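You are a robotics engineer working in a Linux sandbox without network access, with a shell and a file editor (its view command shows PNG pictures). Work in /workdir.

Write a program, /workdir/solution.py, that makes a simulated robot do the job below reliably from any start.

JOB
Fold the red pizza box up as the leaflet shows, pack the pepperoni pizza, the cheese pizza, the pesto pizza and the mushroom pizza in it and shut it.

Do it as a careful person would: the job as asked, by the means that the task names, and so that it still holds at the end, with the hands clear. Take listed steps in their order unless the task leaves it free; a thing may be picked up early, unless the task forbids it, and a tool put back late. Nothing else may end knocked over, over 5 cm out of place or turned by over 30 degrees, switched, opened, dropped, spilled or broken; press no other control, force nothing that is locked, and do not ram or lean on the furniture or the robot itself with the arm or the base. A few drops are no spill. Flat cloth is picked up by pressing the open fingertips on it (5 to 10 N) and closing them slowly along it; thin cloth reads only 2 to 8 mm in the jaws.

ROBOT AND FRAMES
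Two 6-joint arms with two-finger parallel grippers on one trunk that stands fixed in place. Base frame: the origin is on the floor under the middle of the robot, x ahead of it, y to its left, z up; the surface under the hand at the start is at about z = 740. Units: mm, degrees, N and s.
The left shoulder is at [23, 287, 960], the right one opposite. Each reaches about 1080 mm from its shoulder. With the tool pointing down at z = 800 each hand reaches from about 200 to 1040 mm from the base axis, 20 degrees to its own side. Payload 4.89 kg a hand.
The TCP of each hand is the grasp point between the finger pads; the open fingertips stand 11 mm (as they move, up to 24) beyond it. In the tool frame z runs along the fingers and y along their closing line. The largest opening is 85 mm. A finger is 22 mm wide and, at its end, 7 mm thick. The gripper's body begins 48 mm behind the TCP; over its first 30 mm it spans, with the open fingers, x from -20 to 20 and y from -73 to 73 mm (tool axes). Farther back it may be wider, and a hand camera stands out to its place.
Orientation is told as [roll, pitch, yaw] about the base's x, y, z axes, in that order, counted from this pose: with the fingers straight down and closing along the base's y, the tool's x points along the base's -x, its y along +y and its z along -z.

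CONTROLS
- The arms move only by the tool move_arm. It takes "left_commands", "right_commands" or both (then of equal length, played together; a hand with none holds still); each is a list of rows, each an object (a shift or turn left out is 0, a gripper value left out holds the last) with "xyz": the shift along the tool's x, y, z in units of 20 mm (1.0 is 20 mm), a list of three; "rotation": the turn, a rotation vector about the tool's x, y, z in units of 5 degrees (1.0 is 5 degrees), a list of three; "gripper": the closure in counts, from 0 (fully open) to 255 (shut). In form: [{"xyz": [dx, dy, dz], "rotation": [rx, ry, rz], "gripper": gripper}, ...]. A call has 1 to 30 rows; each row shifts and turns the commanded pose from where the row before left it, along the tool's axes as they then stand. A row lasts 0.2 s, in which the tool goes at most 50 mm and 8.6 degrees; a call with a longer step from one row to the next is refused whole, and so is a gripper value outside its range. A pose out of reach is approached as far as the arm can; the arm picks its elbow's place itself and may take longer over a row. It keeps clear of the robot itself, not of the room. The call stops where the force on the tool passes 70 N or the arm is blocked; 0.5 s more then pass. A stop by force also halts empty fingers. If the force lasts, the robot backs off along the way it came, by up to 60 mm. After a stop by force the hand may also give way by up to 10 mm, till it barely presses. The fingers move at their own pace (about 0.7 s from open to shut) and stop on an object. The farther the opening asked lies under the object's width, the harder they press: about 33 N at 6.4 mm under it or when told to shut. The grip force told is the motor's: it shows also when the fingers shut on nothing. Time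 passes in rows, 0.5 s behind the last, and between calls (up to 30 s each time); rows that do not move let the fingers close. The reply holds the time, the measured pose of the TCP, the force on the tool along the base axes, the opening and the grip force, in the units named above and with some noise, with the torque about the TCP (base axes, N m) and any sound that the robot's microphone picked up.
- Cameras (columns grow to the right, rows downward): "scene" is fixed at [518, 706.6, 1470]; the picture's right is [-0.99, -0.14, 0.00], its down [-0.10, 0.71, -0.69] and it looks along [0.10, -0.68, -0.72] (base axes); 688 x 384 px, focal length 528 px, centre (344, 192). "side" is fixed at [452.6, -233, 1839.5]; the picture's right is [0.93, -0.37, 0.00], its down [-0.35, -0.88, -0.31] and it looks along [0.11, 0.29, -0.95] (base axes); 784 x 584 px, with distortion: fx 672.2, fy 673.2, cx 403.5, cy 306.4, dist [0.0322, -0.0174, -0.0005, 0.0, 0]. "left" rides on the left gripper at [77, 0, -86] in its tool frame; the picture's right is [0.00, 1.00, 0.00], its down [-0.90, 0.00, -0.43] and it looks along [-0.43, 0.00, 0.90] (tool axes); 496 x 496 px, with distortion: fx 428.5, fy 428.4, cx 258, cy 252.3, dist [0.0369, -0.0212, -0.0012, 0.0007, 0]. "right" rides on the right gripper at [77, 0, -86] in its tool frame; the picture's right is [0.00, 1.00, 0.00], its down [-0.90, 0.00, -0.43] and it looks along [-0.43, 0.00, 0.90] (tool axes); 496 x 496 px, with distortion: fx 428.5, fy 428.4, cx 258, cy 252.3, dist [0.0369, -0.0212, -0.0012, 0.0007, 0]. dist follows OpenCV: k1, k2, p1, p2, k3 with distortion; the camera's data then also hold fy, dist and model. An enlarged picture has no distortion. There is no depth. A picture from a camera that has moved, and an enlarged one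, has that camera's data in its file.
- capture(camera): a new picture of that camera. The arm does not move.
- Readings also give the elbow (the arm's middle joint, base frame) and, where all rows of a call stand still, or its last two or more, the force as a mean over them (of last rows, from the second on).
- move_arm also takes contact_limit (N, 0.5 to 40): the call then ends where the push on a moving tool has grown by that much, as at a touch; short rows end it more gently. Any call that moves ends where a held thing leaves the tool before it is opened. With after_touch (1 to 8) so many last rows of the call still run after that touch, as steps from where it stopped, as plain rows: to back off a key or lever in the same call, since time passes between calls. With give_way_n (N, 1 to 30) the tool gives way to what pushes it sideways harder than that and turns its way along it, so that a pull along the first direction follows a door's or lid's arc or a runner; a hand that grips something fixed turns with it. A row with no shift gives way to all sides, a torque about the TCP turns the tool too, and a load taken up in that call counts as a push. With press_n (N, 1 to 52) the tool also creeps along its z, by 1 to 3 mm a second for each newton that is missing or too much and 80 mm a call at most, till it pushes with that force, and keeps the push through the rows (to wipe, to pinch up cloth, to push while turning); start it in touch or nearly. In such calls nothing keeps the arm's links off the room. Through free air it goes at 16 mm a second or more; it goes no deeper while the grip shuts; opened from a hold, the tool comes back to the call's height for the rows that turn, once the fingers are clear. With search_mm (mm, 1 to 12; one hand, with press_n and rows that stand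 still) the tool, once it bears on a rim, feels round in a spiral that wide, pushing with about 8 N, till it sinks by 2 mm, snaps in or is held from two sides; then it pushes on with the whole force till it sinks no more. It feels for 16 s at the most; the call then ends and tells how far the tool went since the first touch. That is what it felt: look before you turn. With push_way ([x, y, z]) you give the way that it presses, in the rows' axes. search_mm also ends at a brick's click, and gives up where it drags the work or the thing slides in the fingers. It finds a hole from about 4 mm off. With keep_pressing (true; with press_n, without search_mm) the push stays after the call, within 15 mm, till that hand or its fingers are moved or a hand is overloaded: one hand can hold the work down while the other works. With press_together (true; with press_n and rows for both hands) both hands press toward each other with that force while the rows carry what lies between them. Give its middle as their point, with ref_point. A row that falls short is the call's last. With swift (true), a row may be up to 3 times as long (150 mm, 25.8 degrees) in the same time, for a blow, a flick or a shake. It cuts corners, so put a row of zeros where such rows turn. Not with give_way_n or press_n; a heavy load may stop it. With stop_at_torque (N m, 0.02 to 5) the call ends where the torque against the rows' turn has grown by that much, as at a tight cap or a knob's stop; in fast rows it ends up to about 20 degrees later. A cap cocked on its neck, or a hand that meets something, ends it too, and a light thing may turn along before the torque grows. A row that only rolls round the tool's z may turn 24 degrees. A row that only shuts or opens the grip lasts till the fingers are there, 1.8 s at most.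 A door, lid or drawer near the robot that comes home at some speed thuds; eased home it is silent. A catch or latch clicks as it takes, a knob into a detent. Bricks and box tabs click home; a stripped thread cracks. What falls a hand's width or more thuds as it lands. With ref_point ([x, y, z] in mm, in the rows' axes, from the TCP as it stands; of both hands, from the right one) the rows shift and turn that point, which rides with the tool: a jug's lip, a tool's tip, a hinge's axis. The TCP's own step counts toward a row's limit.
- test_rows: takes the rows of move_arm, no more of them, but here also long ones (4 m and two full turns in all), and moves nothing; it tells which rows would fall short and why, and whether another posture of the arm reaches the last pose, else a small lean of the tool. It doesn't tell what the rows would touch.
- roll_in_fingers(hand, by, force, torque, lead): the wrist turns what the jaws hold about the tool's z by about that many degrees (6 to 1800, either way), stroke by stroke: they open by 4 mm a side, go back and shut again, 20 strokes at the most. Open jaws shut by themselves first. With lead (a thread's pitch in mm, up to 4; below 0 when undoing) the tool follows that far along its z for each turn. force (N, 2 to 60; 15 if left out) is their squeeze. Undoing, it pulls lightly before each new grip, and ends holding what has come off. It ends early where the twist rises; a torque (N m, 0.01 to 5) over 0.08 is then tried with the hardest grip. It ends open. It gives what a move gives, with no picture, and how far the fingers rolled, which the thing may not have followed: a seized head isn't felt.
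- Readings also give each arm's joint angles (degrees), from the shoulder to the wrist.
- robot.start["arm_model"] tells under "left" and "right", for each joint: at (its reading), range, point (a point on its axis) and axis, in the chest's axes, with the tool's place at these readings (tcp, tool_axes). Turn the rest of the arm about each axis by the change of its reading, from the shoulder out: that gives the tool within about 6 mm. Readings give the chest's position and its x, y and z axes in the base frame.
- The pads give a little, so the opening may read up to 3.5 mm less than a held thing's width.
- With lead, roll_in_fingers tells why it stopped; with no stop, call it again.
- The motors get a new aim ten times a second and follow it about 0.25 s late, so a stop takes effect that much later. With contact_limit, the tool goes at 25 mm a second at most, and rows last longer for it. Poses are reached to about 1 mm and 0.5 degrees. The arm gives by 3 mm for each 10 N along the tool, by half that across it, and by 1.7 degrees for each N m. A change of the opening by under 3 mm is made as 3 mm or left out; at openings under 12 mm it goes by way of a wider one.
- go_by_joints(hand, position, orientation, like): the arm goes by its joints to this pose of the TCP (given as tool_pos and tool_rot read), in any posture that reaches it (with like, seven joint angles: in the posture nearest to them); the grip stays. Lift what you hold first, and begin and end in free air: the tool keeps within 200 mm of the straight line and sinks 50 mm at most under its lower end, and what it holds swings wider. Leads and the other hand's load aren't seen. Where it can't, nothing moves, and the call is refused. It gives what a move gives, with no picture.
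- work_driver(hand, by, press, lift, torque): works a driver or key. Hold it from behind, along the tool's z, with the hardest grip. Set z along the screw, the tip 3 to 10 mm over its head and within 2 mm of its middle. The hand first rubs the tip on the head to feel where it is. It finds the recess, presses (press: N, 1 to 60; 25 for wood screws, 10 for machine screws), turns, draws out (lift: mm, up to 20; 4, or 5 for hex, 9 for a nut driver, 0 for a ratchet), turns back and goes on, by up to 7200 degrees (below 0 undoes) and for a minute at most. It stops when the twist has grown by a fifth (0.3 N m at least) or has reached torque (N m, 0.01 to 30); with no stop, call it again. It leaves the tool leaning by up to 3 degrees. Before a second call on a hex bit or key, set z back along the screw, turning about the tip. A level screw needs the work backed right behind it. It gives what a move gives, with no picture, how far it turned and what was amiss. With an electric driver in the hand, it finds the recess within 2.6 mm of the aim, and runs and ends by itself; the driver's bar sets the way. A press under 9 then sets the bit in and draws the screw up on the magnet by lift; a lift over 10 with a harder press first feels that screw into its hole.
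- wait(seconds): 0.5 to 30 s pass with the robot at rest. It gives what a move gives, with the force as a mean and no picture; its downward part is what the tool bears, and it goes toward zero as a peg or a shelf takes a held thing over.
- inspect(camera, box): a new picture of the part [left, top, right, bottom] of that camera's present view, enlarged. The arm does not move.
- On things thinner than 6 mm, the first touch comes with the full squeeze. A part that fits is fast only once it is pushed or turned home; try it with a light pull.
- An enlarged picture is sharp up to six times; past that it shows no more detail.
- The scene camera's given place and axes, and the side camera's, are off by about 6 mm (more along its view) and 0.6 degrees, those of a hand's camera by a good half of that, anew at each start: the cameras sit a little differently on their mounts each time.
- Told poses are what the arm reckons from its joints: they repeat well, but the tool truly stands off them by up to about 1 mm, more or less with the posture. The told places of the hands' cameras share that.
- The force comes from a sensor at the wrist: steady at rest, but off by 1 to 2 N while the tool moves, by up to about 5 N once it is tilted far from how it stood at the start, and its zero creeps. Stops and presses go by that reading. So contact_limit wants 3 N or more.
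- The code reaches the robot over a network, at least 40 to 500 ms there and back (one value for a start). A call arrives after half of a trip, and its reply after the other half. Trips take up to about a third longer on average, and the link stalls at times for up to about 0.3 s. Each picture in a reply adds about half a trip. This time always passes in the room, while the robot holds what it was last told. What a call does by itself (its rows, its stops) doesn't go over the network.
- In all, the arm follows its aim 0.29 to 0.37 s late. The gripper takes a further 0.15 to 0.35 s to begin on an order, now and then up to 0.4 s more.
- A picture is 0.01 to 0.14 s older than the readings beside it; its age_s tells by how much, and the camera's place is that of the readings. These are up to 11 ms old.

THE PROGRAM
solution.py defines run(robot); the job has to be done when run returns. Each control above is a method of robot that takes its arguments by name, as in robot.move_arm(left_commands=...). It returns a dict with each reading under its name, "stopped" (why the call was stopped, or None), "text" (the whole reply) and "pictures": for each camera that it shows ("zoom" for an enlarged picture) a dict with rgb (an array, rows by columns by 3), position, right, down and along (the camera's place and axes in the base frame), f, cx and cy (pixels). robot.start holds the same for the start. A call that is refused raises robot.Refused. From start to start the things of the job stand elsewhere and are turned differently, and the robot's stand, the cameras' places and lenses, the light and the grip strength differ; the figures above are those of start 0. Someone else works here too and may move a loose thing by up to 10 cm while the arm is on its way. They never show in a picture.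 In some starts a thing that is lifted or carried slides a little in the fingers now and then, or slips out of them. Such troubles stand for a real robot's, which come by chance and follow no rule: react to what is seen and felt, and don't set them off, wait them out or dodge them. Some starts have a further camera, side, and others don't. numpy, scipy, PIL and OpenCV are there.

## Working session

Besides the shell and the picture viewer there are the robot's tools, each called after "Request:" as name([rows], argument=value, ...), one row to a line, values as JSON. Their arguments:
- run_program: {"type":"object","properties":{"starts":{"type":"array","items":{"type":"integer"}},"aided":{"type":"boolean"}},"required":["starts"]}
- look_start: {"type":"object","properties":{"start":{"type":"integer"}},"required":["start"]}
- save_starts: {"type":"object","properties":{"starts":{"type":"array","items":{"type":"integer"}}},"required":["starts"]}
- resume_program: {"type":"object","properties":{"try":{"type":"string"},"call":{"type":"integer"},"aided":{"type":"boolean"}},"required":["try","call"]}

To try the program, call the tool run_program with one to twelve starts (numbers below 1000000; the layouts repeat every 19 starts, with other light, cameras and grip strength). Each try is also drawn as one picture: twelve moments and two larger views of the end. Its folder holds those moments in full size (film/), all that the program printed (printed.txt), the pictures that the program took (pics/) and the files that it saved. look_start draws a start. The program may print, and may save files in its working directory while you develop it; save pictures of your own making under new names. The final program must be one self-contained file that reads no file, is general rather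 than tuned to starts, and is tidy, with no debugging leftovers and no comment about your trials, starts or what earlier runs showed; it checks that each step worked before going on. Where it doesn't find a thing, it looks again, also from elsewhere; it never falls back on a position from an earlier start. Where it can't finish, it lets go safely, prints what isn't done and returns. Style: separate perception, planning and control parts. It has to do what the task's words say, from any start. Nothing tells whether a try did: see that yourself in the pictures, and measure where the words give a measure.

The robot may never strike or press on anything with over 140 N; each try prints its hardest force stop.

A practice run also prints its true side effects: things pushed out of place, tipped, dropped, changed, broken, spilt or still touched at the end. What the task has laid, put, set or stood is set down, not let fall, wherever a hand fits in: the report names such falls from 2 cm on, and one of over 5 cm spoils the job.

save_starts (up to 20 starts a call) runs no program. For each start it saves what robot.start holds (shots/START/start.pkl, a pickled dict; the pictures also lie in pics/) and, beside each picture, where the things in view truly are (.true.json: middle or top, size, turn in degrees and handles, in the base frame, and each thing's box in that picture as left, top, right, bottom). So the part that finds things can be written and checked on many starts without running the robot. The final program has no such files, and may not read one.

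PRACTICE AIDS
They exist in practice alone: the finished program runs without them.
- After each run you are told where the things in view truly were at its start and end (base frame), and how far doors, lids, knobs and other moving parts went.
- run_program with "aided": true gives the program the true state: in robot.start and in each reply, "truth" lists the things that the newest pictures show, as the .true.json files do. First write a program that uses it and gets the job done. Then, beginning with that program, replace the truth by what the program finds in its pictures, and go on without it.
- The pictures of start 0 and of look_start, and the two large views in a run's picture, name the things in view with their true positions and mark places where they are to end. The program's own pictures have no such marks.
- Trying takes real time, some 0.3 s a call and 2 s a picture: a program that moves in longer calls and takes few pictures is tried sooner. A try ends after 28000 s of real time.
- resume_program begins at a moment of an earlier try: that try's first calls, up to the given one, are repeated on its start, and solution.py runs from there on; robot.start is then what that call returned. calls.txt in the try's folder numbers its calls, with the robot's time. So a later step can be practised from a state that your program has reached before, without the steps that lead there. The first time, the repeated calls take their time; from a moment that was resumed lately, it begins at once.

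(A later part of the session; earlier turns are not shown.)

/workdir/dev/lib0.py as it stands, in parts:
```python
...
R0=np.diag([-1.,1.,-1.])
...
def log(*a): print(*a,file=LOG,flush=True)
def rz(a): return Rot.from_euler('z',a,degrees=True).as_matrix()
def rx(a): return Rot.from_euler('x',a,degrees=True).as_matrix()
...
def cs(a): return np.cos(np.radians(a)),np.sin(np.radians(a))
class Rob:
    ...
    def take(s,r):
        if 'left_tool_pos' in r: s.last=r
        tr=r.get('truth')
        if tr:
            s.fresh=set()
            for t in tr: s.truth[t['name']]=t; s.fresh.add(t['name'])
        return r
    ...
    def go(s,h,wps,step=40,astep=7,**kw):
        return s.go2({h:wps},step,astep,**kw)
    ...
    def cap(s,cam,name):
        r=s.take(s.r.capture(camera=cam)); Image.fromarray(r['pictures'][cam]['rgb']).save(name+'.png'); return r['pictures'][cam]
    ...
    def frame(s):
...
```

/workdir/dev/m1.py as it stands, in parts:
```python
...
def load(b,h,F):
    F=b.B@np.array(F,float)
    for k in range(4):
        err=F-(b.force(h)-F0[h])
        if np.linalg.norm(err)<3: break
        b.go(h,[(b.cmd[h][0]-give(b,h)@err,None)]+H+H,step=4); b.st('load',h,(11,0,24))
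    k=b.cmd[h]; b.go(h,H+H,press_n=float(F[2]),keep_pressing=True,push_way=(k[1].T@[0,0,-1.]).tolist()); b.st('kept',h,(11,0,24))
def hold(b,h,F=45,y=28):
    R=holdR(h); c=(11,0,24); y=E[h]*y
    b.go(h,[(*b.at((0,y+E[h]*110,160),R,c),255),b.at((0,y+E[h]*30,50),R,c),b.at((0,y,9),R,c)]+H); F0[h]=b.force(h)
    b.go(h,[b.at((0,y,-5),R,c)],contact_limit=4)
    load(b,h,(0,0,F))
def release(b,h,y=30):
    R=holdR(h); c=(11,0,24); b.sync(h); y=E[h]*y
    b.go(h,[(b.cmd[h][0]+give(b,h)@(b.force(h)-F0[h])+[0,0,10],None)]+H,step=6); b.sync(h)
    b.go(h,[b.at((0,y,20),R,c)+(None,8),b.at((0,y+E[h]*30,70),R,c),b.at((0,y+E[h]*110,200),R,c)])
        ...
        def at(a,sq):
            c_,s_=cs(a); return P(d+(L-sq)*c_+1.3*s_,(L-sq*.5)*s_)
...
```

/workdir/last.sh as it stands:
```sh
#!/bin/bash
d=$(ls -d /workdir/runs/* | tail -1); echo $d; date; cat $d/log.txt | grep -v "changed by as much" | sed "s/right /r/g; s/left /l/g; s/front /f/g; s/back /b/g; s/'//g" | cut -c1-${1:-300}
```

```bash
cd /workdir; ls; ls dev runs; cat dev/lib0.py; cat dev/m1.py
```

```text
dev
last.sh
pics
runs
shots
solution.py
start0
tools_geom.py
tools_summary.py
dev:
e1.py
e10.py
e11.py
e12.py
e13.py
e14.py
e15.py
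e2.py
e3.py
e4.py
e5.py
e6.py
e7.py
e8.py
e9.py
lib0.py
m1.py
outl.py
showgrip.py
topviews.py

runs:
002_start0
003_start0
004_start0
005_start0
006_start0
007_start0
008_start0
009_start0
010_start0
011_start0
012_start0
013_start0
014_start0
015_start0
016_start0
017_start0
018_start0
019_start3
020_start3
021_start3
022_start3
023_start3
024_start3
025_start3
026_start3
027_start3
028_start3
029_start3
030_start3
031_start3
import numpy as np, time
from PIL import Image
from scipy.spatial.transform import Rotation as Rot
R0=np.diag([-1.,1.,-1.])
np.set_printoptions(precision=1,suppress=True,linewidth=200)
LOG=open('log.txt','w')
def log(*a): print(*a,file=LOG,flush=True)
def rz(a): return Rot.from_euler('z',a,degrees=True).as_matrix()
def rx(a): return Rot.from_euler('x',a,degrees=True).as_matrix()
def ry(a): return Rot.from_euler('y',a,degrees=True).as_matrix()
def cs(a): return np.cos(np.radians(a)),np.sin(np.radians(a))
class Rob:
    watch=['']
    def __init__(s,robot):
        s.r=robot; s.last=robot.start; s.truth={}; s.fresh=set(); s.take(robot.start); s.cmd={}; s.cams=dict(robot.start.get('pictures',{}))
        if 'left_tool_pos' not in robot.start: s.take(robot.wait(seconds=0.5))
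        for h in('left','right'): s.sync(h)
    def sync(s,h): s.cmd[h]=s.pose(h)
    def take(s,r):
        if 'left_tool_pos' in r: s.last=r
        tr=r.get('truth')
        if tr:
            s.fresh=set()
            for t in tr: s.truth[t['name']]=t; s.fresh.add(t['name'])
        return r
    def pose(s,h):
        return np.array(s.last[h+'_tool_pos'],float), Rot.from_euler('xyz',s.last[h+'_tool_rot'],degrees=True).as_matrix()@R0
    def force(s,h): return np.array(s.last.get(h+'_mean force',s.last[h+'_force']),float)
    def rows(s,h,wps,step=40,astep=7):
        p,R=s.cmd[h]; out=[]
        for w in wps:
            q=np.array(w[0],float) if w[0] is not None else p; Q=w[1] if w[1] is not None else R
            g=w[2] if len(w)>2 else None
            st=w[3] if len(w)>3 else step
            rv=Rot.from_matrix(R.T@Q).as_rotvec(degrees=True)
            n=max(1,int(np.ceil(max(np.linalg.norm(q-p)/st,np.linalg.norm(rv)/astep))))
            dR=Rot.from_rotvec(rv/n,degrees=True).as_matrix(); d=(q-p)/n
            for i in range(n):
                row={'xyz':(R.T@d/20).tolist(),'rotation':(rv/n/5).tolist()}
                if g is not None: row['gripper']=int(g)
                out.append(row); R=R@dR
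            p=q;R=Q
        s.cmd[h]=(p,R)
        return out
    def go(s,h,wps,step=40,astep=7,**kw):
        return s.go2({h:wps},step,astep,**kw)
    def go2(s,W,step=40,astep=7,**kw):
        rows={h:s.rows(h,w,step,astep) for h,w in W.items()}
        n=max(map(len,rows.values()))
        for h in rows: rows[h]+=[{'xyz':[0,0,0]}]*(n-len(rows[h]))
        for i in range(0,n,30):
            r=s.take(s.r.move_arm(**{h+'_commands':rows[h][i:i+30] for h in rows},**kw))
            extra=[l for l in r['text'].split('\n') if not l.startswith(('left','right','chest','t:'))]
            if extra: log('  #',extra)
            if r['stopped']:
                for h in rows: s.sync(h)
                break
        if 'press_n' in kw:
            for h in rows: s.sync(h)
        return r
    def zoom(s,cam,P,half,name):
        if cam not in s.cams: s.cams[cam]=s.take(s.r.capture(camera=cam))['pictures'][cam]
        c=s.cams[cam]
        d=np.array(P)-c['position']; z=d@c['along']
        u=c['cx']+c['f']*(d@c['right'])/z; v=c['cy']+c['f']*(d@c['down'])/z; k=c['f']*half/z
        H,W=c['rgb'].shape[:2]
        r=s.take(s.r.inspect(camera=cam,box=[int(max(0,u-k)),int(max(0,v-k*H/W)),int(min(W,u+k)),int(min(H,v+k*H/W))]))
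        Image.fromarray(r['pictures']['zoom']['rgb']).save(name+'.png')
    def cap(s,cam,name):
        r=s.take(s.r.capture(camera=cam)); Image.fromarray(r['pictures'][cam]['rgb']).save(name+'.png'); return r['pictures'][cam]
    def ang(s):
        return {n.replace('red pizza box ',''):t['now'] for n,t in s.truth.items() if 'now' in t and n in s.fresh and abs(t['now'])>0.5 and any(w in n for w in s.watch)}
    def frame(s):
        t=s.truth['red pizza box']; C=np.array(t['centre'],float); C[2]=740; yaw=t['yaw']
        L={'left side':(-81.4,0),'right side':(81.5,0),'back wall':(0,86.6),'front wall':(0,-86.5)}
        A=[(0,0)];Bp=[C[:2]]
        for n,p in L.items():
            n='red pizza box '+n
            if n in s.fresh: A.append(p); Bp.append(s.truth[n]['pivot'][:2])
        A=np.array(A,float);Bp=np.array(Bp,float)
        if len(A)>3:
            a=A-A.mean(0);c=Bp-Bp.mean(0); y2=np.degrees(np.arctan2((a[:,0]*c[:,1]-a[:,1]*c[:,0]).sum(),(a*c).sum()))
            yaw=yaw+np.clip((y2-yaw+180)%360-180,-.5,.5)
        C[:2]=(Bp-A@rz(yaw)[:2,:2].T).mean(0)
        s.C=C; s.B=rz(yaw); s.yaw=yaw
    def at(s,P,R,corner=(0,0,24)):
        "TCP pose that puts the tool point `corner` on box point P, with box-frame orientation R"
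        R=s.B@R
        return s.C+s.B@np.array(P,float)-R@np.array(corner,float),R
    def st(s,tag,h='right',corner=(0,0,24)):
        p,R=s.pose(h); t=s.truth['red pizza box']
        log('  ',tag,s.B.T@(p+R@np.array(corner,float)-s.C),s.B.T@s.force(h),s.ang(),(s.B.T@(t['centre']-s.C))[:2],round(t['yaw']-s.yaw,1),t['tilt'],s.last[h+'_grip_width'])
H=[(None,None)]*2
OTHER={'left':'right','right':'left'}
E={'left':1,'right':-1}
def look(b):
    b.take(b.r.capture(camera='side')); b.frame(); log('frame',b.C,b.yaw,b.ang())
def holdR(h): return rx(-35*E[h])@rz(-90*E[h])@R0
F0={'left':np.zeros(3),'right':np.zeros(3)}
def give(b,h):
    p=b.cmd[h][0]; u=np.array([p[0]-60,p[1]-420*E[h],0]); u/=np.linalg.norm(u); t=np.array([-u[1],u[0],0]); z=np.array([0,0,1.])
    return .4*np.outer(u,u)+.35*np.outer(t,t)+.58*np.outer(z,z)+.12*(np.outer(u,z)+np.outer(z,u))
def load(b,h,F):
    F=b.B@np.array(F,float)
    for k in range(4):
        err=F-(b.force(h)-F0[h])
        if np.linalg.norm(err)<3: break
        b.go(h,[(b.cmd[h][0]-give(b,h)@err,None)]+H+H,step=4); b.st('load',h,(11,0,24))
    k=b.cmd[h]; b.go(h,H+H,press_n=float(F[2]),keep_pressing=True,push_way=(k[1].T@[0,0,-1.]).tolist()); b.st('kept',h,(11,0,24))
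def hold(b,h,F=45,y=28):
    R=holdR(h); c=(11,0,24); y=E[h]*y
    b.go(h,[(*b.at((0,y+E[h]*110,160),R,c),255),b.at((0,y+E[h]*30,50),R,c),b.at((0,y,9),R,c)]+H); F0[h]=b.force(h)
    b.go(h,[b.at((0,y,-5),R,c)],contact_limit=4)
    load(b,h,(0,0,F))
def release(b,h,y=30):
    R=holdR(h); c=(11,0,24); b.sync(h); y=E[h]*y
    b.go(h,[(b.cmd[h][0]+give(b,h)@(b.force(h)-F0[h])+[0,0,10],None)]+H,step=6); b.sync(h)
    b.go(h,[b.at((0,y,20),R,c)+(None,8),b.at((0,y+E[h]*30,70),R,c),b.at((0,y+E[h]*110,200),R,c)])
def lift(b,h,name,hinge,u,L,R,N,grow=0,fmin=1.8):
    "friction lift; hinge: box xy, u: outward dir"
    u=np.array([u[0],u[1],0.]); hinge=np.array([hinge[0],hinge[1],0.])
    c=np.array([0,0,24.])-11*(R.T@u)
    P=lambda r,z: b.at(hinge+u*r+[0,0,z],R,c)
    st=lambda t: b.st(t,h,c)
    def meas():
        p,Q=b.pose(h); q=b.B.T@(p+Q@c-b.C)-hinge; return q@u,(b.B.T@b.force(h))@u
    b.go(h,[(*P(L+5,100),255),P(L+5,10)]); st('free')
    b.go(h,[P(L+5,-3)],contact_limit=3); st('touch')
    for k in range(4):
        r=L-N/2.5
        b.go(h,[P(L,-1),P(r,-1)]+H,step=4); st('push')
        e,f=meas()
        if abs(f-N)>2:
            r-=(N-f)/2.5; b.go(h,[P(r,-1)]+H,step=4); st('push2'); e,f=meas()
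        if k==0: d=e-L
        SQ=e-r
        def at(a,sq):
            c_,s_=cs(a); return P(d+(L-sq)*c_+1.3*s_,(L-sq*.5)*s_)
        b.go(h,[at(a,SQ+grow*min(a,25)/25) for a in range(5,36,5)]+[P(d+(L-grow)*cs(a)[0]-sq,(L-grow)*cs(a)[1]-lag) for a,sq,lag in ((42,SQ*.5,5),(50,0,6),(60,0,8))]+H); st('arc')
        if meas()[1]>fmin: return d
        b.go(h,[P(d+L+5,L*.6),P(d+L+5,-1)]+H); st('off')
def side(b,h,s):
    nm='right side' if s>0 else 'left side'
    R=R0; c=(11*s,0,24)
    load(b,OTHER[h],(-10*s,0,50))
    d=lift(b,h,nm,(s*81.5,-10*E[h]),(s,0),41,R,24); log('d',d); b.st('holder',OTHER[h],(11,0,24))
    if d is None: raise SystemExit
    y=E[h]*45
    P=lambda x,z: b.at((s*(x+d),y,z),R,c)
    st=lambda t: b.st(t,h,c)
    def at2(a):
        c,s_=cs(a)
        if a<=90: return P(81.5+41*c+1.3*s_,min(max(1,41*s_-8),33))
        return P(81.5+33*c+1.3*s_,1.3+33*s_-1.3*c)
    b.go(h,[b.at((s*(d+125),-10*E[h],20),R,c),P(125,12)]+[at2(a) for a in np.arange(35,155,6)]+[at2(156)]); st(155)
    b.take(b.r.wait(seconds=8)); st('held')
    b.go(h,[at2(a) for a in np.arange(155,70,-8)]+[P(110,40),P(110,100)]); st('up')
def ear(b,h,s,e,A=153):
    R=R0; r=30 if e>0 else 33
    def P(a,z=14):
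        c,s_=cs(a); d=np.array([-s*s_,e*c]); n=np.array([s*c,e*s_])
        hh=max(11*abs(n[0])+5.8*abs(n[1]),7*abs(n[0])+12.7*abs(n[1]))
        q=np.array([s*81.5,e*83.3])+r*d+(1.3+hh)*n
        return b.at((q[0],q[1],z),R)
    b.go(h,[(*P(-30,90),255),P(-30)]+[P(a) for a in np.arange(-20,A,8)]+[P(A)]); b.st(A,h)
    b.take(b.r.wait(seconds=8)); b.st('held',h)
    b.go(h,[P(a) for a in np.arange(A,75,-10)]+[P(75),P(75,90)]); b.st('up',h)
def tipz(w): return 24-57*(0.9945-np.sqrt(1-((w/2-6)/57)**2))
def gr(w): return int(np.clip(round((85-w)*3),0,255))
def pinch(b,h='right',x=0):
    def Q(y,z,w,t):
        R=rx(t)@R0
        return (*b.at((x,y,z),R,(0,-w/2,tipz(w))),gr(w))
    st=lambda t,w: b.st(t,h,(0,-w/2,tipz(w)))
    b.go(h,[Q(-125,90,70,25),Q(-125,28,70,25)]+H); st('out',70)
    b.go(h,[Q(-105,30,70,25),Q(-88,33,70,25)]+H,step=6); st('in',70)
    b.go(h,[Q(-88,34,w,25) for w in (62,54,46,40,37)]+H); st('over',37)
    W=[]
    for g,r in ((10,27),(20,27),(30,28),(40,30),(50,32),(60,34),(65,36)):
        c,s=cs(g); t=max(0,25*(1-g/60)); y=-79.4+r*c+1.3*s; z=42.2-r*s+1.3*c; w=(y+88)/cs(t)[0]
        W.append(Q(-88,z-w*cs(t)[1],w,t))
    b.go(h,W+H); st(g,w)
    b.go(h,[Q(-88,7,w,0)]+H); st('low',w)
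    for w,wc,z in ((19,17,8),(15,11,9.5),(11,0,11),(9.7,0,12),(9.7,0,9)):
        p=Q(-87.5,z,w,0)
        b.go(h,[(p[0],p[1],gr(wc))]+H+H); st(wc,w)
    p=b.cmd[h][0]
    b.go(h,[(None,None,gr(30))]+H+H); st('open',30)
    b.go(h,[(p+[0,0,90],None)]+H); st('up',30)
```

```bash
cd /workdir; cat dev/e9.py; echo ------; cat dev/e11.py; echo ------; cat dev/e12.py; echo ------; cat dev/e13.py; echo ------; cat dev/e15.py; cat runs/031_start3/calls.txt | tail -30; ./last.sh
```

```text
def run(robot):
    b=Rob(robot); b.frame()
    hold(b,'right')
    side(b,'left',1); look(b)
    side(b,'left',-1); look(b)
    for n,t in b.truth.items():
        if ' ear' in n and t.get('pivot'): log(n,b.B.T@(np.array(t['pivot'])-b.C))
    load(b,'right',(0,0,30))
    ear(b,'left',-1,1); ear(b,'left',1,1); b.cap('left','l1'); look(b)
    hold(b,'left',30); release(b,'right'); b.cap('right','r1'); look(b)
    ear(b,'right',-1,-1); ear(b,'right',1,-1); b.cap('right','r2'); look(b)
------
def run(robot):
    b=Rob(robot); b.frame(); b.watch=['front wall','top','inner','front ear']
    h='right'; R=rz(90)@R0; c=(-11,0,24)
    load(b,'left',(0,5,45))
    P=lambda y,z: b.at((0,y,z),R,c)
    st=lambda t: b.st(t,h,c)
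    b.go(h,[P(-178,110)]); b.cap(h,'a')
    d=lift(b,h,'',(0,-86.5),(0,-1),86.5,R,15); log('d',d)
    for a in (70,80,90):
        b.go(h,[P(-87.8-86.5*cs(a)[0],min(86.5*cs(a)[1]-10,75))]+H,step=6); st(('A',a))
    for a in (15,30,45,60,75,90):
        c_,s_=cs(a); b.go(h,[P(-86.5+38*s_-1.3*c_,42.2+38*c_+1.3*s_)]+H,step=6); st(('B',a))
    for a in (0,15,30,45,60,75):
        c_,s_=cs(a); b.go(h,[P(22-79.4+26*c_+1.3*s_,42.2-26*s_+1.3*c_)]+H,step=6); st(('C',a))
        if a==45: b.cap(h,'b')
    b.take(robot.wait(seconds=5)); st('held')
    b.go(h,[P(-35,40),P(-45,70),P(-60,110)]+H,step=10); st('up'); b.cap(h,'c'); b.cap('side','d')
------
def run(robot):
    b=Rob(robot); b.cap('side','d'); b.frame(); b.watch=['front wall','top','inner','front ear','side']
    pinch(b); b.cap('right','c'); b.cap('side','d')
------
def run(robot):
    b=Rob(robot); b.frame(); b.watch=['front wall','top','inner','front ear','side']
    h='right'; R=R0
    P=lambda y,z: b.at((0,y,z),R)
    b.go(h,[(*P(-81,100),255),P(-81,50)]+H)
    for z in (44,41,38,35,32,29,26):
        r=b.go(h,[P(-81,z)]+H); b.st(z,h)
    log(r['text'])
    b.go(h,[P(-81,100)]+H); b.st('up',h)
    R=rz(-90)@ry(0)@R0
    b.cap('right','c'); b.cap('left','l'); b.cap('side','d')
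------
def run(robot):
    b=Rob(robot); b.frame(); b.watch=['back wall','lid']
    b.go('right',[b.at((0,-150,200),R0)])
    hold(b,'right',35); release(b,'left')
    h='left'; R=rz(-90)@R0; c=(-11,0,24)
    P=lambda y,z: b.at((0,y,z),R,c)
    st=lambda t: b.st(t,h,c)
    b.go(h,[P(250,260)]); b.cap(h,'a'); b.go(h,[P(328,120)])
    d=lift(b,h,'',(0,86.7),(0,1),236.3,R,7,grow=4,fmin=-9); log('d',d)
    for a in (70,80,90):
        b.go(h,[P(88+232*cs(a)[0],min(232*cs(a)[1]-12,218))]+H,step=15); st(('A',a))
    for a in (100,110,115,120):
        b.go(h,[P(88+218*cs(a)[0],218*cs(a)[1])]+H,step=15); st(('A',a))
    b.take(robot.wait(seconds=8)); st('held')
    b.go(h,[P(88+218*cs(a)[0],218*cs(a)[1]) for a in (110,100,90)]+[P(88+232*cs(a)[0],232*cs(a)[1]-12) for a in (80,70,60,50)]+[P(280,170),P(280,300)]+H,step=20); st('up'); b.cap(h,'c'); b.cap('side','d'); b.cap('scene','e')
113 281.6 s capture
114 281.9 s capture
115 282.2 s capture
116 283.9 s move_arm
117 289.0 s move_arm
118 290.3 s move_arm
119 292.9 s move_arm
120 294.7 s move_arm
121 296.2 s move_arm
122 298.6 s move_arm
123 300.9 s move_arm
124 302.6 s move_arm
125 302.7 s capture
126 304.7 s move_arm
127 306.3 s move_arm
128 307.8 s move_arm
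129 309.6 s move_arm
130 312.7 s move_arm
131 314.5 s move_arm
132 316.2 s move_arm
133 318.0 s move_arm
134 319.8 s move_arm
135 321.5 s move_arm
136 323.1 s move_arm
137 324.8 s move_arm
138 333.4 s wait
139 340.2 s move_arm
140 340.3 s capture
141 340.6 s capture
142 341.1 s capture
/workdir/runs/031_start3
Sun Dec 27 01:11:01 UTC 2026
   load [ -0.5 -27.8   2.3] [ 0.7  5.2 33.6] {} [-0.3  0.4] -0.3 0 0.0
   load [ -0.5 -27.8   2.3] [-0.9 -1.3 35.2] {} [-0.3  0.4] -0.3 0 0.0
   kept [ -0.5 -27.8   2.3] [-1.  -1.9 35.2] {} [-0.3  0.4] -0.3 0 0.0
   free [ -0.  327.2  11.1] [ 0.2 -0.5  0.1] {} [-0.3  0.4] -0.3 0 0.0
   touch [  0.6 327.   -0.6] [ 0.5 -0.6  1.1] {} [-0.3  0.4] -0.3 0 0.0
   push [ -0.4 324.   -0.6] [0.9 8.2 0.3] {} [-0.3  0.4] -0.3 0 0.0
   arc [  0.2 203.9 192.6] [ 0.1 -0.3  0.2] {lid: 9.7} [-0.  -0.6] -0.3 0 0.0
d 1.0124011282244396
   (A, 70) [  0.4 167.2 205.7] [ 0.   0.  -0.1] {lid: 9.7} [-0.  -0.6] -0.3 0 0.0
   (A, 80) [  0.2 128.  215.6] [ 0.4 -0.3 -0.1] {lid: 9.7} [-0.  -0.6] -0.3 0 0.0
   (A, 90) [  0.5  88.1 217.7] [ 0.2  0.1 -0. ] {lid: 9.7} [-0.  -0.6] -0.3 0 0.0
   (A, 100) [  0.6  50.2 213.9] [0.3 0.1 0.1] {lid: 9.7} [-0.  -0.6] -0.3 0 0.0
   (A, 110) [  0.8  13.4 204.2] [ 0.3 -0.2  0. ] {lid: 9.7} [-0.  -0.6] -0.3 0 0.0
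   (A, 115) [  0.5  -3.9 196.6] [ 0.   0.1 -0.1] {lid: 9.7} [-0.  -0.6] -0.3 0 0.0
   (A, 120) [  0.8 -21.1 188.1] [ 0.4 -0.   0.2] {lid: 9.7} [-0.  -0.6] -0.3 0 0.0
   held [  0.8 -21.  188.1] [0.3 0.1 0.2] {lid: 9.7} [0.7 0.6] -0.3 0 0.0
   up [  0.1 280.2 299.9] [-0.2 -0.3  0.1] {lid: 9.7} [0.7 0.6] -0.3 0 0.0
```

```bash
cd /workdir; ls runs/031_start3 runs/031_start3/film runs/031_start3/pics pics; cat runs/031_start3/printed.txt | head -30; cat shots/3/pics/*side.true.json | head -150
```

```text
pics:
grip.png
m.png
m1.png
m2.png
top.png

runs/031_start3:
a.png
c.png
calls.txt
d.png
e.png
film
film.png
log.txt
pics
printed.txt
solution.py

runs/031_start3/film:
00_268s.png
01_284s.png
02_284s.png
03_301s.png
04_301s.png
05_318s.png
06_318s.png
07_340s.png
08_340s.png
09_341s.png
10_341s.png
11_341s.png

runs/031_start3/pics:
151_side.json
151_side.png
163_left.json
163_left.png
180_left.json
180_left.png
181_side.json
181_side.png
182_scene.json
182_scene.png
{"time_s": 0.0, "things": [{"name": "red pizza box", "centre": [708.0, 80.0, 741.0], "size": [163.0, 173.0, 3.0], "yaw": -15.0, "tilt": 0, "foot_top_z": [740.0, 743.0], "box": [412, 267, 529, 372]}, {"name": "pepperoni pizza", "centre": [803.0, -313.0, 753.0], "size": [52.0, 52.0, 16.0], "yaw": 124.0, "tilt": 0, "foot_top_z": [745.0, 761.0], "box": [255, 448, 290, 483]}, {"name": "red pizza box inside", "top": [709.0, 81.0, 743.0], "size": [136.0, 136.0], "yaw": -15.0}, {"name": "cheese pizza", "centre": [755.0, -239.0, 753.0], "size": [52.0, 52.0, 16.0], "yaw": 164.0, "tilt": 0, "foot_top_z": [745.0, 761.0], "box": [289, 400, 322, 435]}, {"name": "pesto pizza", "centre": [730.0, -361.0, 753.0], "size": [52.0, 52.0, 16.0], "yaw": -156.0, "tilt": 0, "foot_top_z": [745.0, 761.0], "box": [210, 418, 245, 453]},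 {"name": "mushroom pizza", "centre": [681.0, -288.0, 753.0], "size": [52.0, 52.0, 16.0], "yaw": -116.0, "tilt": 0, "foot_top_z": [745.0, 761.0], "box": [244, 373, 278, 406]}, {"name": "red pizza box left side", "centre": [609.0, 106.0, 741.0], "moves": "turns", "axis": [0.26, 0.97, 0.0], "pivot": [629.0, 101.0, 741.0], "now": 0.0, "shut_open": [90.0, 0.0], "box": [409, 247, 507, 282]}, {"name": "red pizza box left back ear", "centre": [637.0, 209.0, 741.0], "handles": [[650.0, 223.0, 741.0]], "moves": "turns", "axis": [0.97, -0.26, 0.0], "pivot": [630.0, 187.0, 741.0], "now": 0.0, "shut_open": [90.0, 0.0], "box": [502, 246, 533, 266]}, {"name": "red pizza box left front ear", "centre": [582.0, 1.0, 741.0], "handles": [[585.0, -20.0, 741.0]], "moves": "turns", "axis": [-0.97, 0.26, 0.0], "pivot": [588.0, 26.0, 741.0], "now": -0.0, "shut_open": [90.0, 0.0], "box": [382, 262, 414, 285]}, {"name": "pizza project tray", "centre": [742.0, -300.0, 748.0], "size": [210.0, 210.0, 16.0], "yaw": 124.0, "tilt": 0, "foot_top_z": [740.0, 756.0], "box": [174, 341, 357, 521]}, {"name": "red pizza box back wall", "centre": [736.0, 183.0, 741.0], "moves": "turns", "axis": [0.97, -0.26, 0.0], "pivot": [731.0, 163.0, 741.0], "now": -0.0, "shut_open": [90.0, 0.0], "box": [508, 264, 554, 355]}, {"name": "red pizza box front wall", "centre": [681.0, -24.0, 741.0], "moves": "turns", "axis": [-0.97, 0.26, 0.0], "pivot": [686.0, -4.0, 741.0], "now": -0.0, "shut_open": [90.0, 0.0], "box": [388, 282, 429, 376]}, {"name": "red pizza box left lid wing", "centre": [673.0, 308.0, 741.0], "handles": [[667.0, 319.0, 741.0]], "moves": "turns", "axis": [0.26, 0.97, 0.0], "pivot": [688.0, 302.0, 741.0], "now": 0.0, "shut_open": [90.0, 0.0], "box": [534, 238, 617, 266]}, {"name": "red pizza box wall top", "centre":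 [674.0, -47.0, 741.0], "moves": "turns", "axis": [-0.97, 0.26, 0.0], "pivot": [675.0, -44.0, 741.0], "now": -0.0, "shut_open": [90.0, 0.0], "box": [385, 287, 404, 374]}, {"name": "red pizza box inner wall", "centre": [668.0, -70.0, 741.0], "handles": [[665.0, -81.0, 741.0]], "moves": "turns", "axis": [-0.97, 0.26, 0.0], "pivot": [674.0, -50.0, 741.0], "now": 0.0, "shut_open": [90.0, 0.0], "box": [363, 288, 400, 377]}, {"name": "red pizza box lid", "centre": [762.0, 282.0, 741.0], "moves": "turns", "axis": [0.97, -0.26, 0.0], "pivot": [741.0, 203.0, 741.0], "now": 0.0, "shut_open": [90.0, 0.0], "box": [532, 252, 647, 349]}]}
```

```bash
cd /workdir; ls runs/031_start3/film start0/pics; python -c "
from PIL import Image
for n in ['a','c','d','e']: print(Image.open('runs/031_start3/'+n+'.png').size)
"; ls runs/*/ | grep -i leaf | head
```

```text
runs/031_start3/film:
00_268s.png
01_284s.png
02_284s.png
03_301s.png
04_301s.png
05_318s.png
06_318s.png
07_340s.png
08_340s.png
09_341s.png
10_341s.png
11_341s.png

start0/pics:
000_left.json
000_left.png
000_right.json
000_right.png
000_scene.json
000_scene.png
000_side.json
000_side.png
(496, 496)
(496, 496)
(784, 584)
(688, 384)
```

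View /workdir/runs/031_start3/film.png

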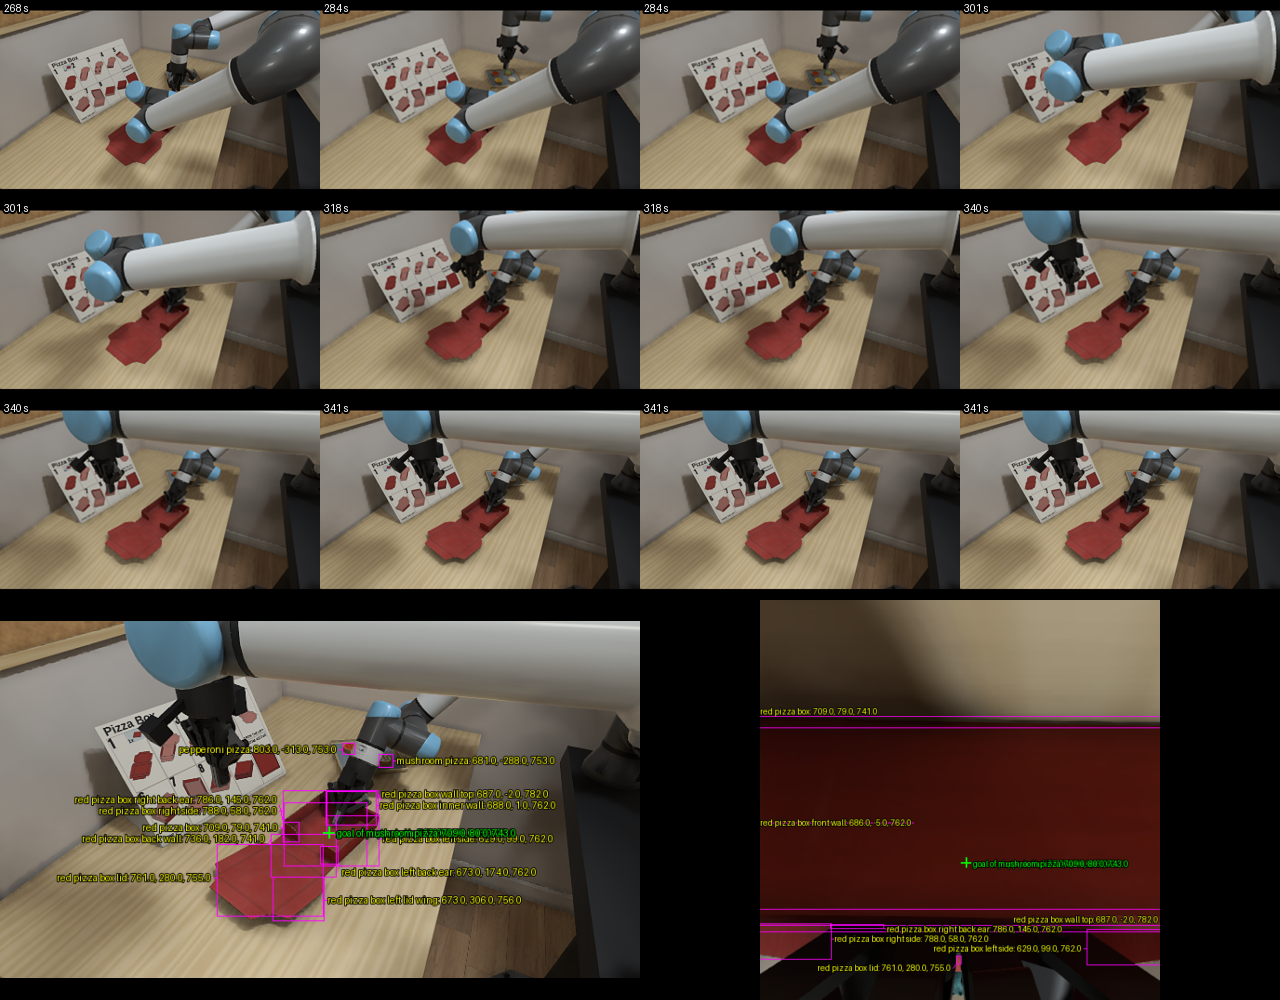

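```bash
cd /workdir; ls runs/00[2-6]_start0/*.png; cat runs/031_start3/calls.txt | sed -n 112,125p
```

```text
runs/002_start0/a.png
runs/002_start0/b.png
runs/002_start0/c.png
runs/002_start0/d.png
runs/002_start0/e.png
runs/002_start0/f.png
runs/002_start0/film.png
runs/002_start0/g.png
runs/003_start0/film.png
runs/003_start0/z1.png
runs/004_start0/film.png
runs/004_start0/z1.png
runs/004_start0/z20.png
runs/004_start0/z90.png
runs/004_start0/zend.png
runs/005_start0/film.png
runs/006_start0/film.png
112 281.5 s move_arm
113 281.6 s capture
114 281.9 s capture
115 282.2 s capture
116 283.9 s move_arm
117 289.0 s move_arm
118 290.3 s move_arm
119 292.9 s move_arm
120 294.7 s move_arm
121 296.2 s move_arm
122 298.6 s move_arm
123 300.9 s move_arm
124 302.6 s move_arm
125 302.7 s capture
```

```bash
cd /workdir; python -c "
from PIL import Image
ims=[Image.open('runs/002_start0/'+n+'.png') for n in 'abcdefg']
print([i.size for i in ims])
W=Image.new('RGB',(1600,800))
for k,i in enumerate(ims):
    j=i.copy(); j.thumbnail((400,400)); W.paste(j,((k%4)*400,(k//4)*400))
W.save('pics/m.png')
"
```

```text
[(784, 585), (784, 585), (784, 585), (784, 585), (784, 585), (784, 585), (784, 585)]
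```

View /workdir/pics/m.png

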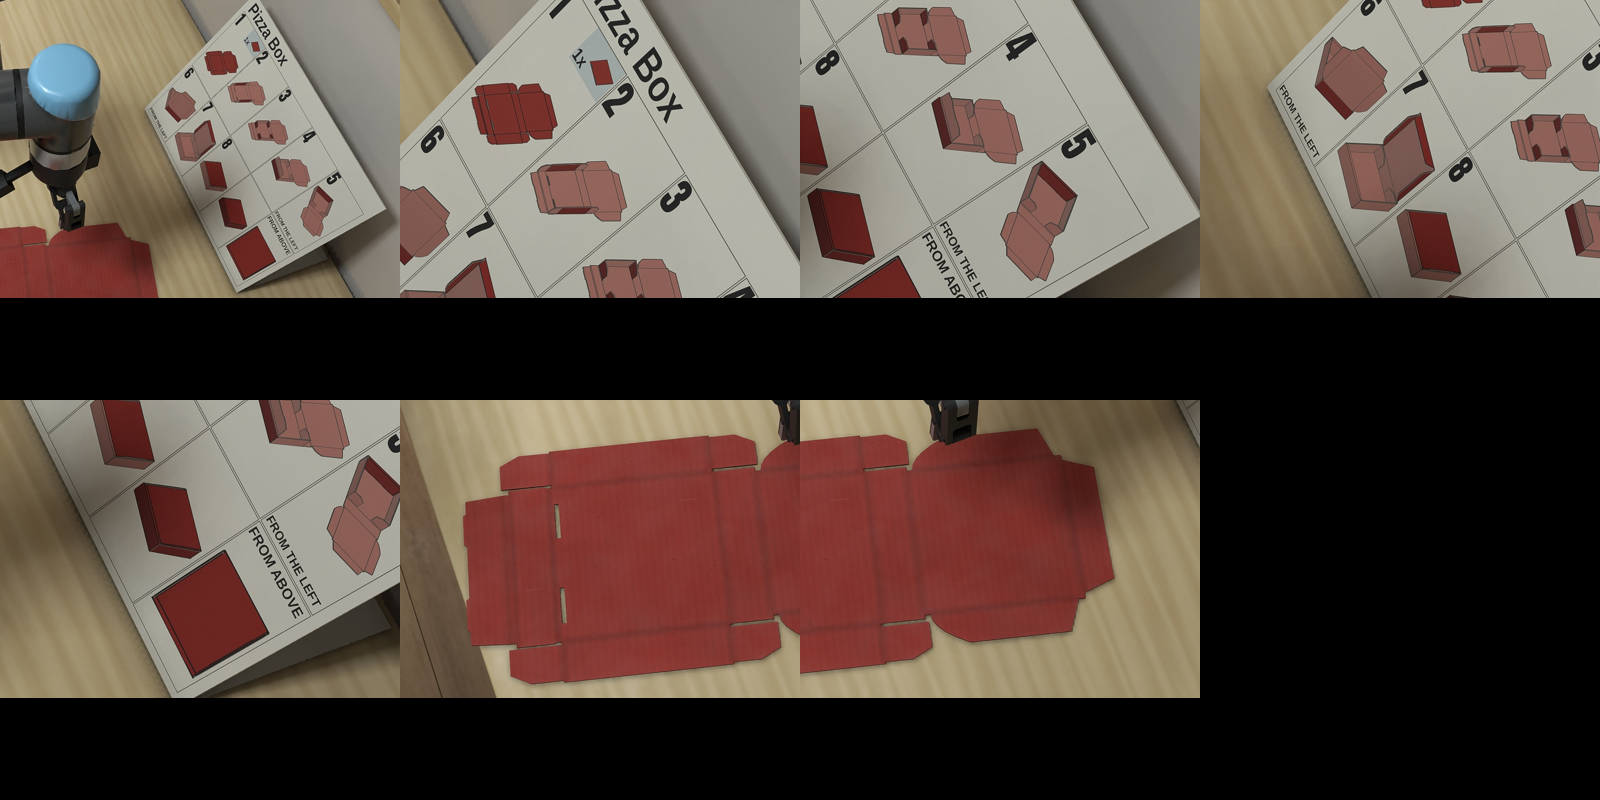

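```bash
cd /workdir; cat > dev/m2.py <<'EOF'
def backlift(b,h='left',N=15,r=100,A=42):
    R=R0; c=(-11,0,24)
    P=lambda x,a: b.at((x,86.7+r*cs(a)[0],r*cs(a)[1]-1),R,c)
    st=lambda t: b.st(t,h,c)
    b.go(h,[(*b.at((-113,86.7+r,120),R,c),255),b.at((-113,86.7+r,10),R,c)]); st('free')
    b.go(h,[b.at((-113,86.7+r,-3),R,c)],contact_limit=3); st('touch')
    x=-108+N/2.5
    b.go(h,[P(-108,0),P(x,0)]+H,step=4); st('push')
    for a0 in (0,12,24):
        b.go(h,[P(x,a) for a in np.arange(a0+3,a0+13,3)]+H); st(a0+12)
    b.go(h,[P(x,A)]+H); st(A)
    b.take(b.r.wait(seconds=2))
    b.go(h,[P(x,30),P(-120,30)]+H); st('off')
def backraise(b,h='left',A=100):
    R=rx(-45)@rz(-90)@R0; c=(-11,0,24)
    P=lambda r,a: b.at((0,88+r*cs(a)[0],r*cs(a)[1]),R,c)
    st=lambda t: b.st(t,h,c)
    b.go(h,[b.at((-150,250,200),R0),P(270,30),P(260,6),P(215,6)]+H); st('under')
    for a0 in (6,30,54):
        b.go(h,[P(215,a) for a in np.arange(a0+6,a0+25,6)]+H); st(a0+24)
    b.go(h,[P(215,a) for a in (84,88)]+H); st(88)
    b.go(h,[P(215,a) for a in (92,96,A)]+H); st(A)
    b.take(b.r.wait(seconds=6)); st('held')
    b.go(h,[P(215,a) for a in np.arange(A,40,-8)]+[P(215,42),P(290,42)]+H); st('off')
EOF
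cat > dev/e16.py <<'EOF'
def run(robot):
    b=Rob(robot); b.frame(); b.watch=['back wall','lid','flap']
    b.go('right',[b.at((0,-200,200),R0)])
    release(b,'left'); b.go('left',[b.at((0,280,250),R0)]); b.cap('side','s0'); b.frame()
    hold(b,'right',45,y=-30); load(b,'right',(-6,0,48))
    backlift(b)
    backraise(b)
    b.cap('side','d'); b.cap('scene','e'); b.cap('left','l'); log(b.fresh)
EOF
cat dev/lib0.py dev/m1.py dev/m2.py dev/e16.py > solution.py
```

```text
(no output)
```

Request:
resume_program(try="029_start3", call=115, aided=true)

```text
start 3: the program ran to its end; ended at 355 s after 32 calls; force stops 0; side effects: pizza box is still touched; picture: runs/032_start3/film.png
truly, at the start (base frame, mm): red pizza box middle [708.0, 80.0, 741.0], turned -15.0 degrees; pepperoni pizza middle [803.0, -313.0, 753.0], turned 124.0 degrees; red pizza box inside top [709.0, 81.0, 743.0], turned -15.0 degrees; cheese pizza middle [755.0, -239.0, 753.0], turned 164.0 degrees; pesto pizza middle [730.0, -361.0, 753.0], turned -156.0 degrees; mushroom pizza middle [681.0, -288.0, 753.0], turned -116.0 degrees; red pizza box left side middle [609.0, 106.0, 741.0], turned to 0.0 degrees (shut 90.0, open 0.0); red pizza box left back ear middle [637.0, 209.0, 741.0], turned to 0.0 degrees (shut 90.0, open 0.0); red pizza box left front ear middle [582.0, 1.0, 741.0], turned to -0.0 degrees (shut 90.0, open 0.0); pizza project tray middle [742.0, -300.0, 748.0], turned 124.0 degrees; red pizza box back wall middle [736.0, 183.0, 741.0], turned to -0.0 degrees (shut 90.0, open 0.0); red pizza box front wall middle [681.0, -24.0, 741.0], turned to -0.0 degrees (shut 90.0, open 0.0); red pizza box left lid wing middle [673.0, 308.0, 741.0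], turned to 0.0 degrees (shut 90.0, open 0.0); red pizza box wall top middle [674.0, -47.0, 741.0], turned to -0.0 degrees (shut 90.0, open 0.0); red pizza box inner wall middle [668.0, -70.0, 741.0], turned to 0.0 degrees (shut 90.0, open 0.0); red pizza box lid middle [762.0, 282.0, 741.0], turned to 0.0 degrees (shut 90.0, open 0.0)
truly, at the end (base frame, mm): red pizza box middle [709.0, 77.0, 741.0], turned -16.0 degrees; pepperoni pizza middle [803.0, -313.0, 753.0], turned 124.0 degrees; red pizza box inside top [709.0, 79.0, 743.0], turned -16.0 degrees; cheese pizza middle [755.0, -239.0, 753.0], turned 164.0 degrees; pesto pizza middle [730.0, -361.0, 753.0], turned -156.0 degrees; mushroom pizza middle [681.0, -288.0, 753.0], turned -116.0 degrees; red pizza box left back ear middle [675.0, 173.0, 762.0], turned to 90.8 degrees (shut 90.0, open 0.0); red pizza box right back ear middle [788.0, 142.0, 762.0], turned to 87.9 degrees (shut 90.0, open 0.0); red pizza box left side middle [630.0, 99.0, 762.0], turned to 89.2 degrees (shut 90.0, open 0.0); red pizza box back wall middle [738.0, 180.0, 742.0], turned to 0.5 degrees (shut 90.0, open 0.0); red pizza box right side middle [787.0, 55.0, 762.0], turned to 89.2 degrees (shut 90.0, open 0.0); red pizza box inner wall middle [687.0, 0.0, 762.0], turned to 88.1 degrees (shut 90.0, open 0.0); red pizza box wall top middle [686.0, -4.0, 782.0], turned to 90.9 degrees (shut 90.0, open 0.0); red pizza box front wall middle [685.0, -7.0, 762.0], turned to 89.3 degrees (shut 90.0, open 0.0); red pizza box left front ear middle [632.0, 12.0, 762.0], turned to 89.5 degrees (shut 90.0, open 0.0); red pizza box right front ear middle [740.0, -19.0, 762.0], turned to 89.5 degrees (shut 90.0, open 0.0)
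truly, parts that move: red pizza box left side turns from 90 (shut) to 0 (open) degrees: 0 at the start, 0 to 89.3 on the way, 89.2 at the end; red pizza box left back ear turns from 90 (shut) to 0 (open) degrees: 0 at the start, 0 to 90.8 on the way, 90.8 at the end; red pizza box left front ear turns from 90 (shut) to 0 (open) degrees: -0 at the start, -0 to 89.5 on the way, 89.5 at the end; red pizza box back wall turns from 90 (shut) to 0 (open) degrees: -0 at the start, -0 to 7.7 on the way, 0.5 at the end; red pizza box front wall turns from 90 (shut) to 0 (open) degrees: -0 at the start, -0 to 89.3 on the way, 89.3 at the end; red pizza box left lid wing turns from 90 (shut) to 0 (open) degrees: 0 at the start, 0 to 2.7 on the way, 1.1 at the end; red pizza box wall top turns from 90 (shut) to 0 (open) degrees: -0 at the start, -0 to 90.9 on the way, 90.9 at the end; red pizza box inner wall turns from 90 (shut) to 0 (open) degrees: 0 at the start, 0 to 88.1 on the way, 88.1 at the end
```

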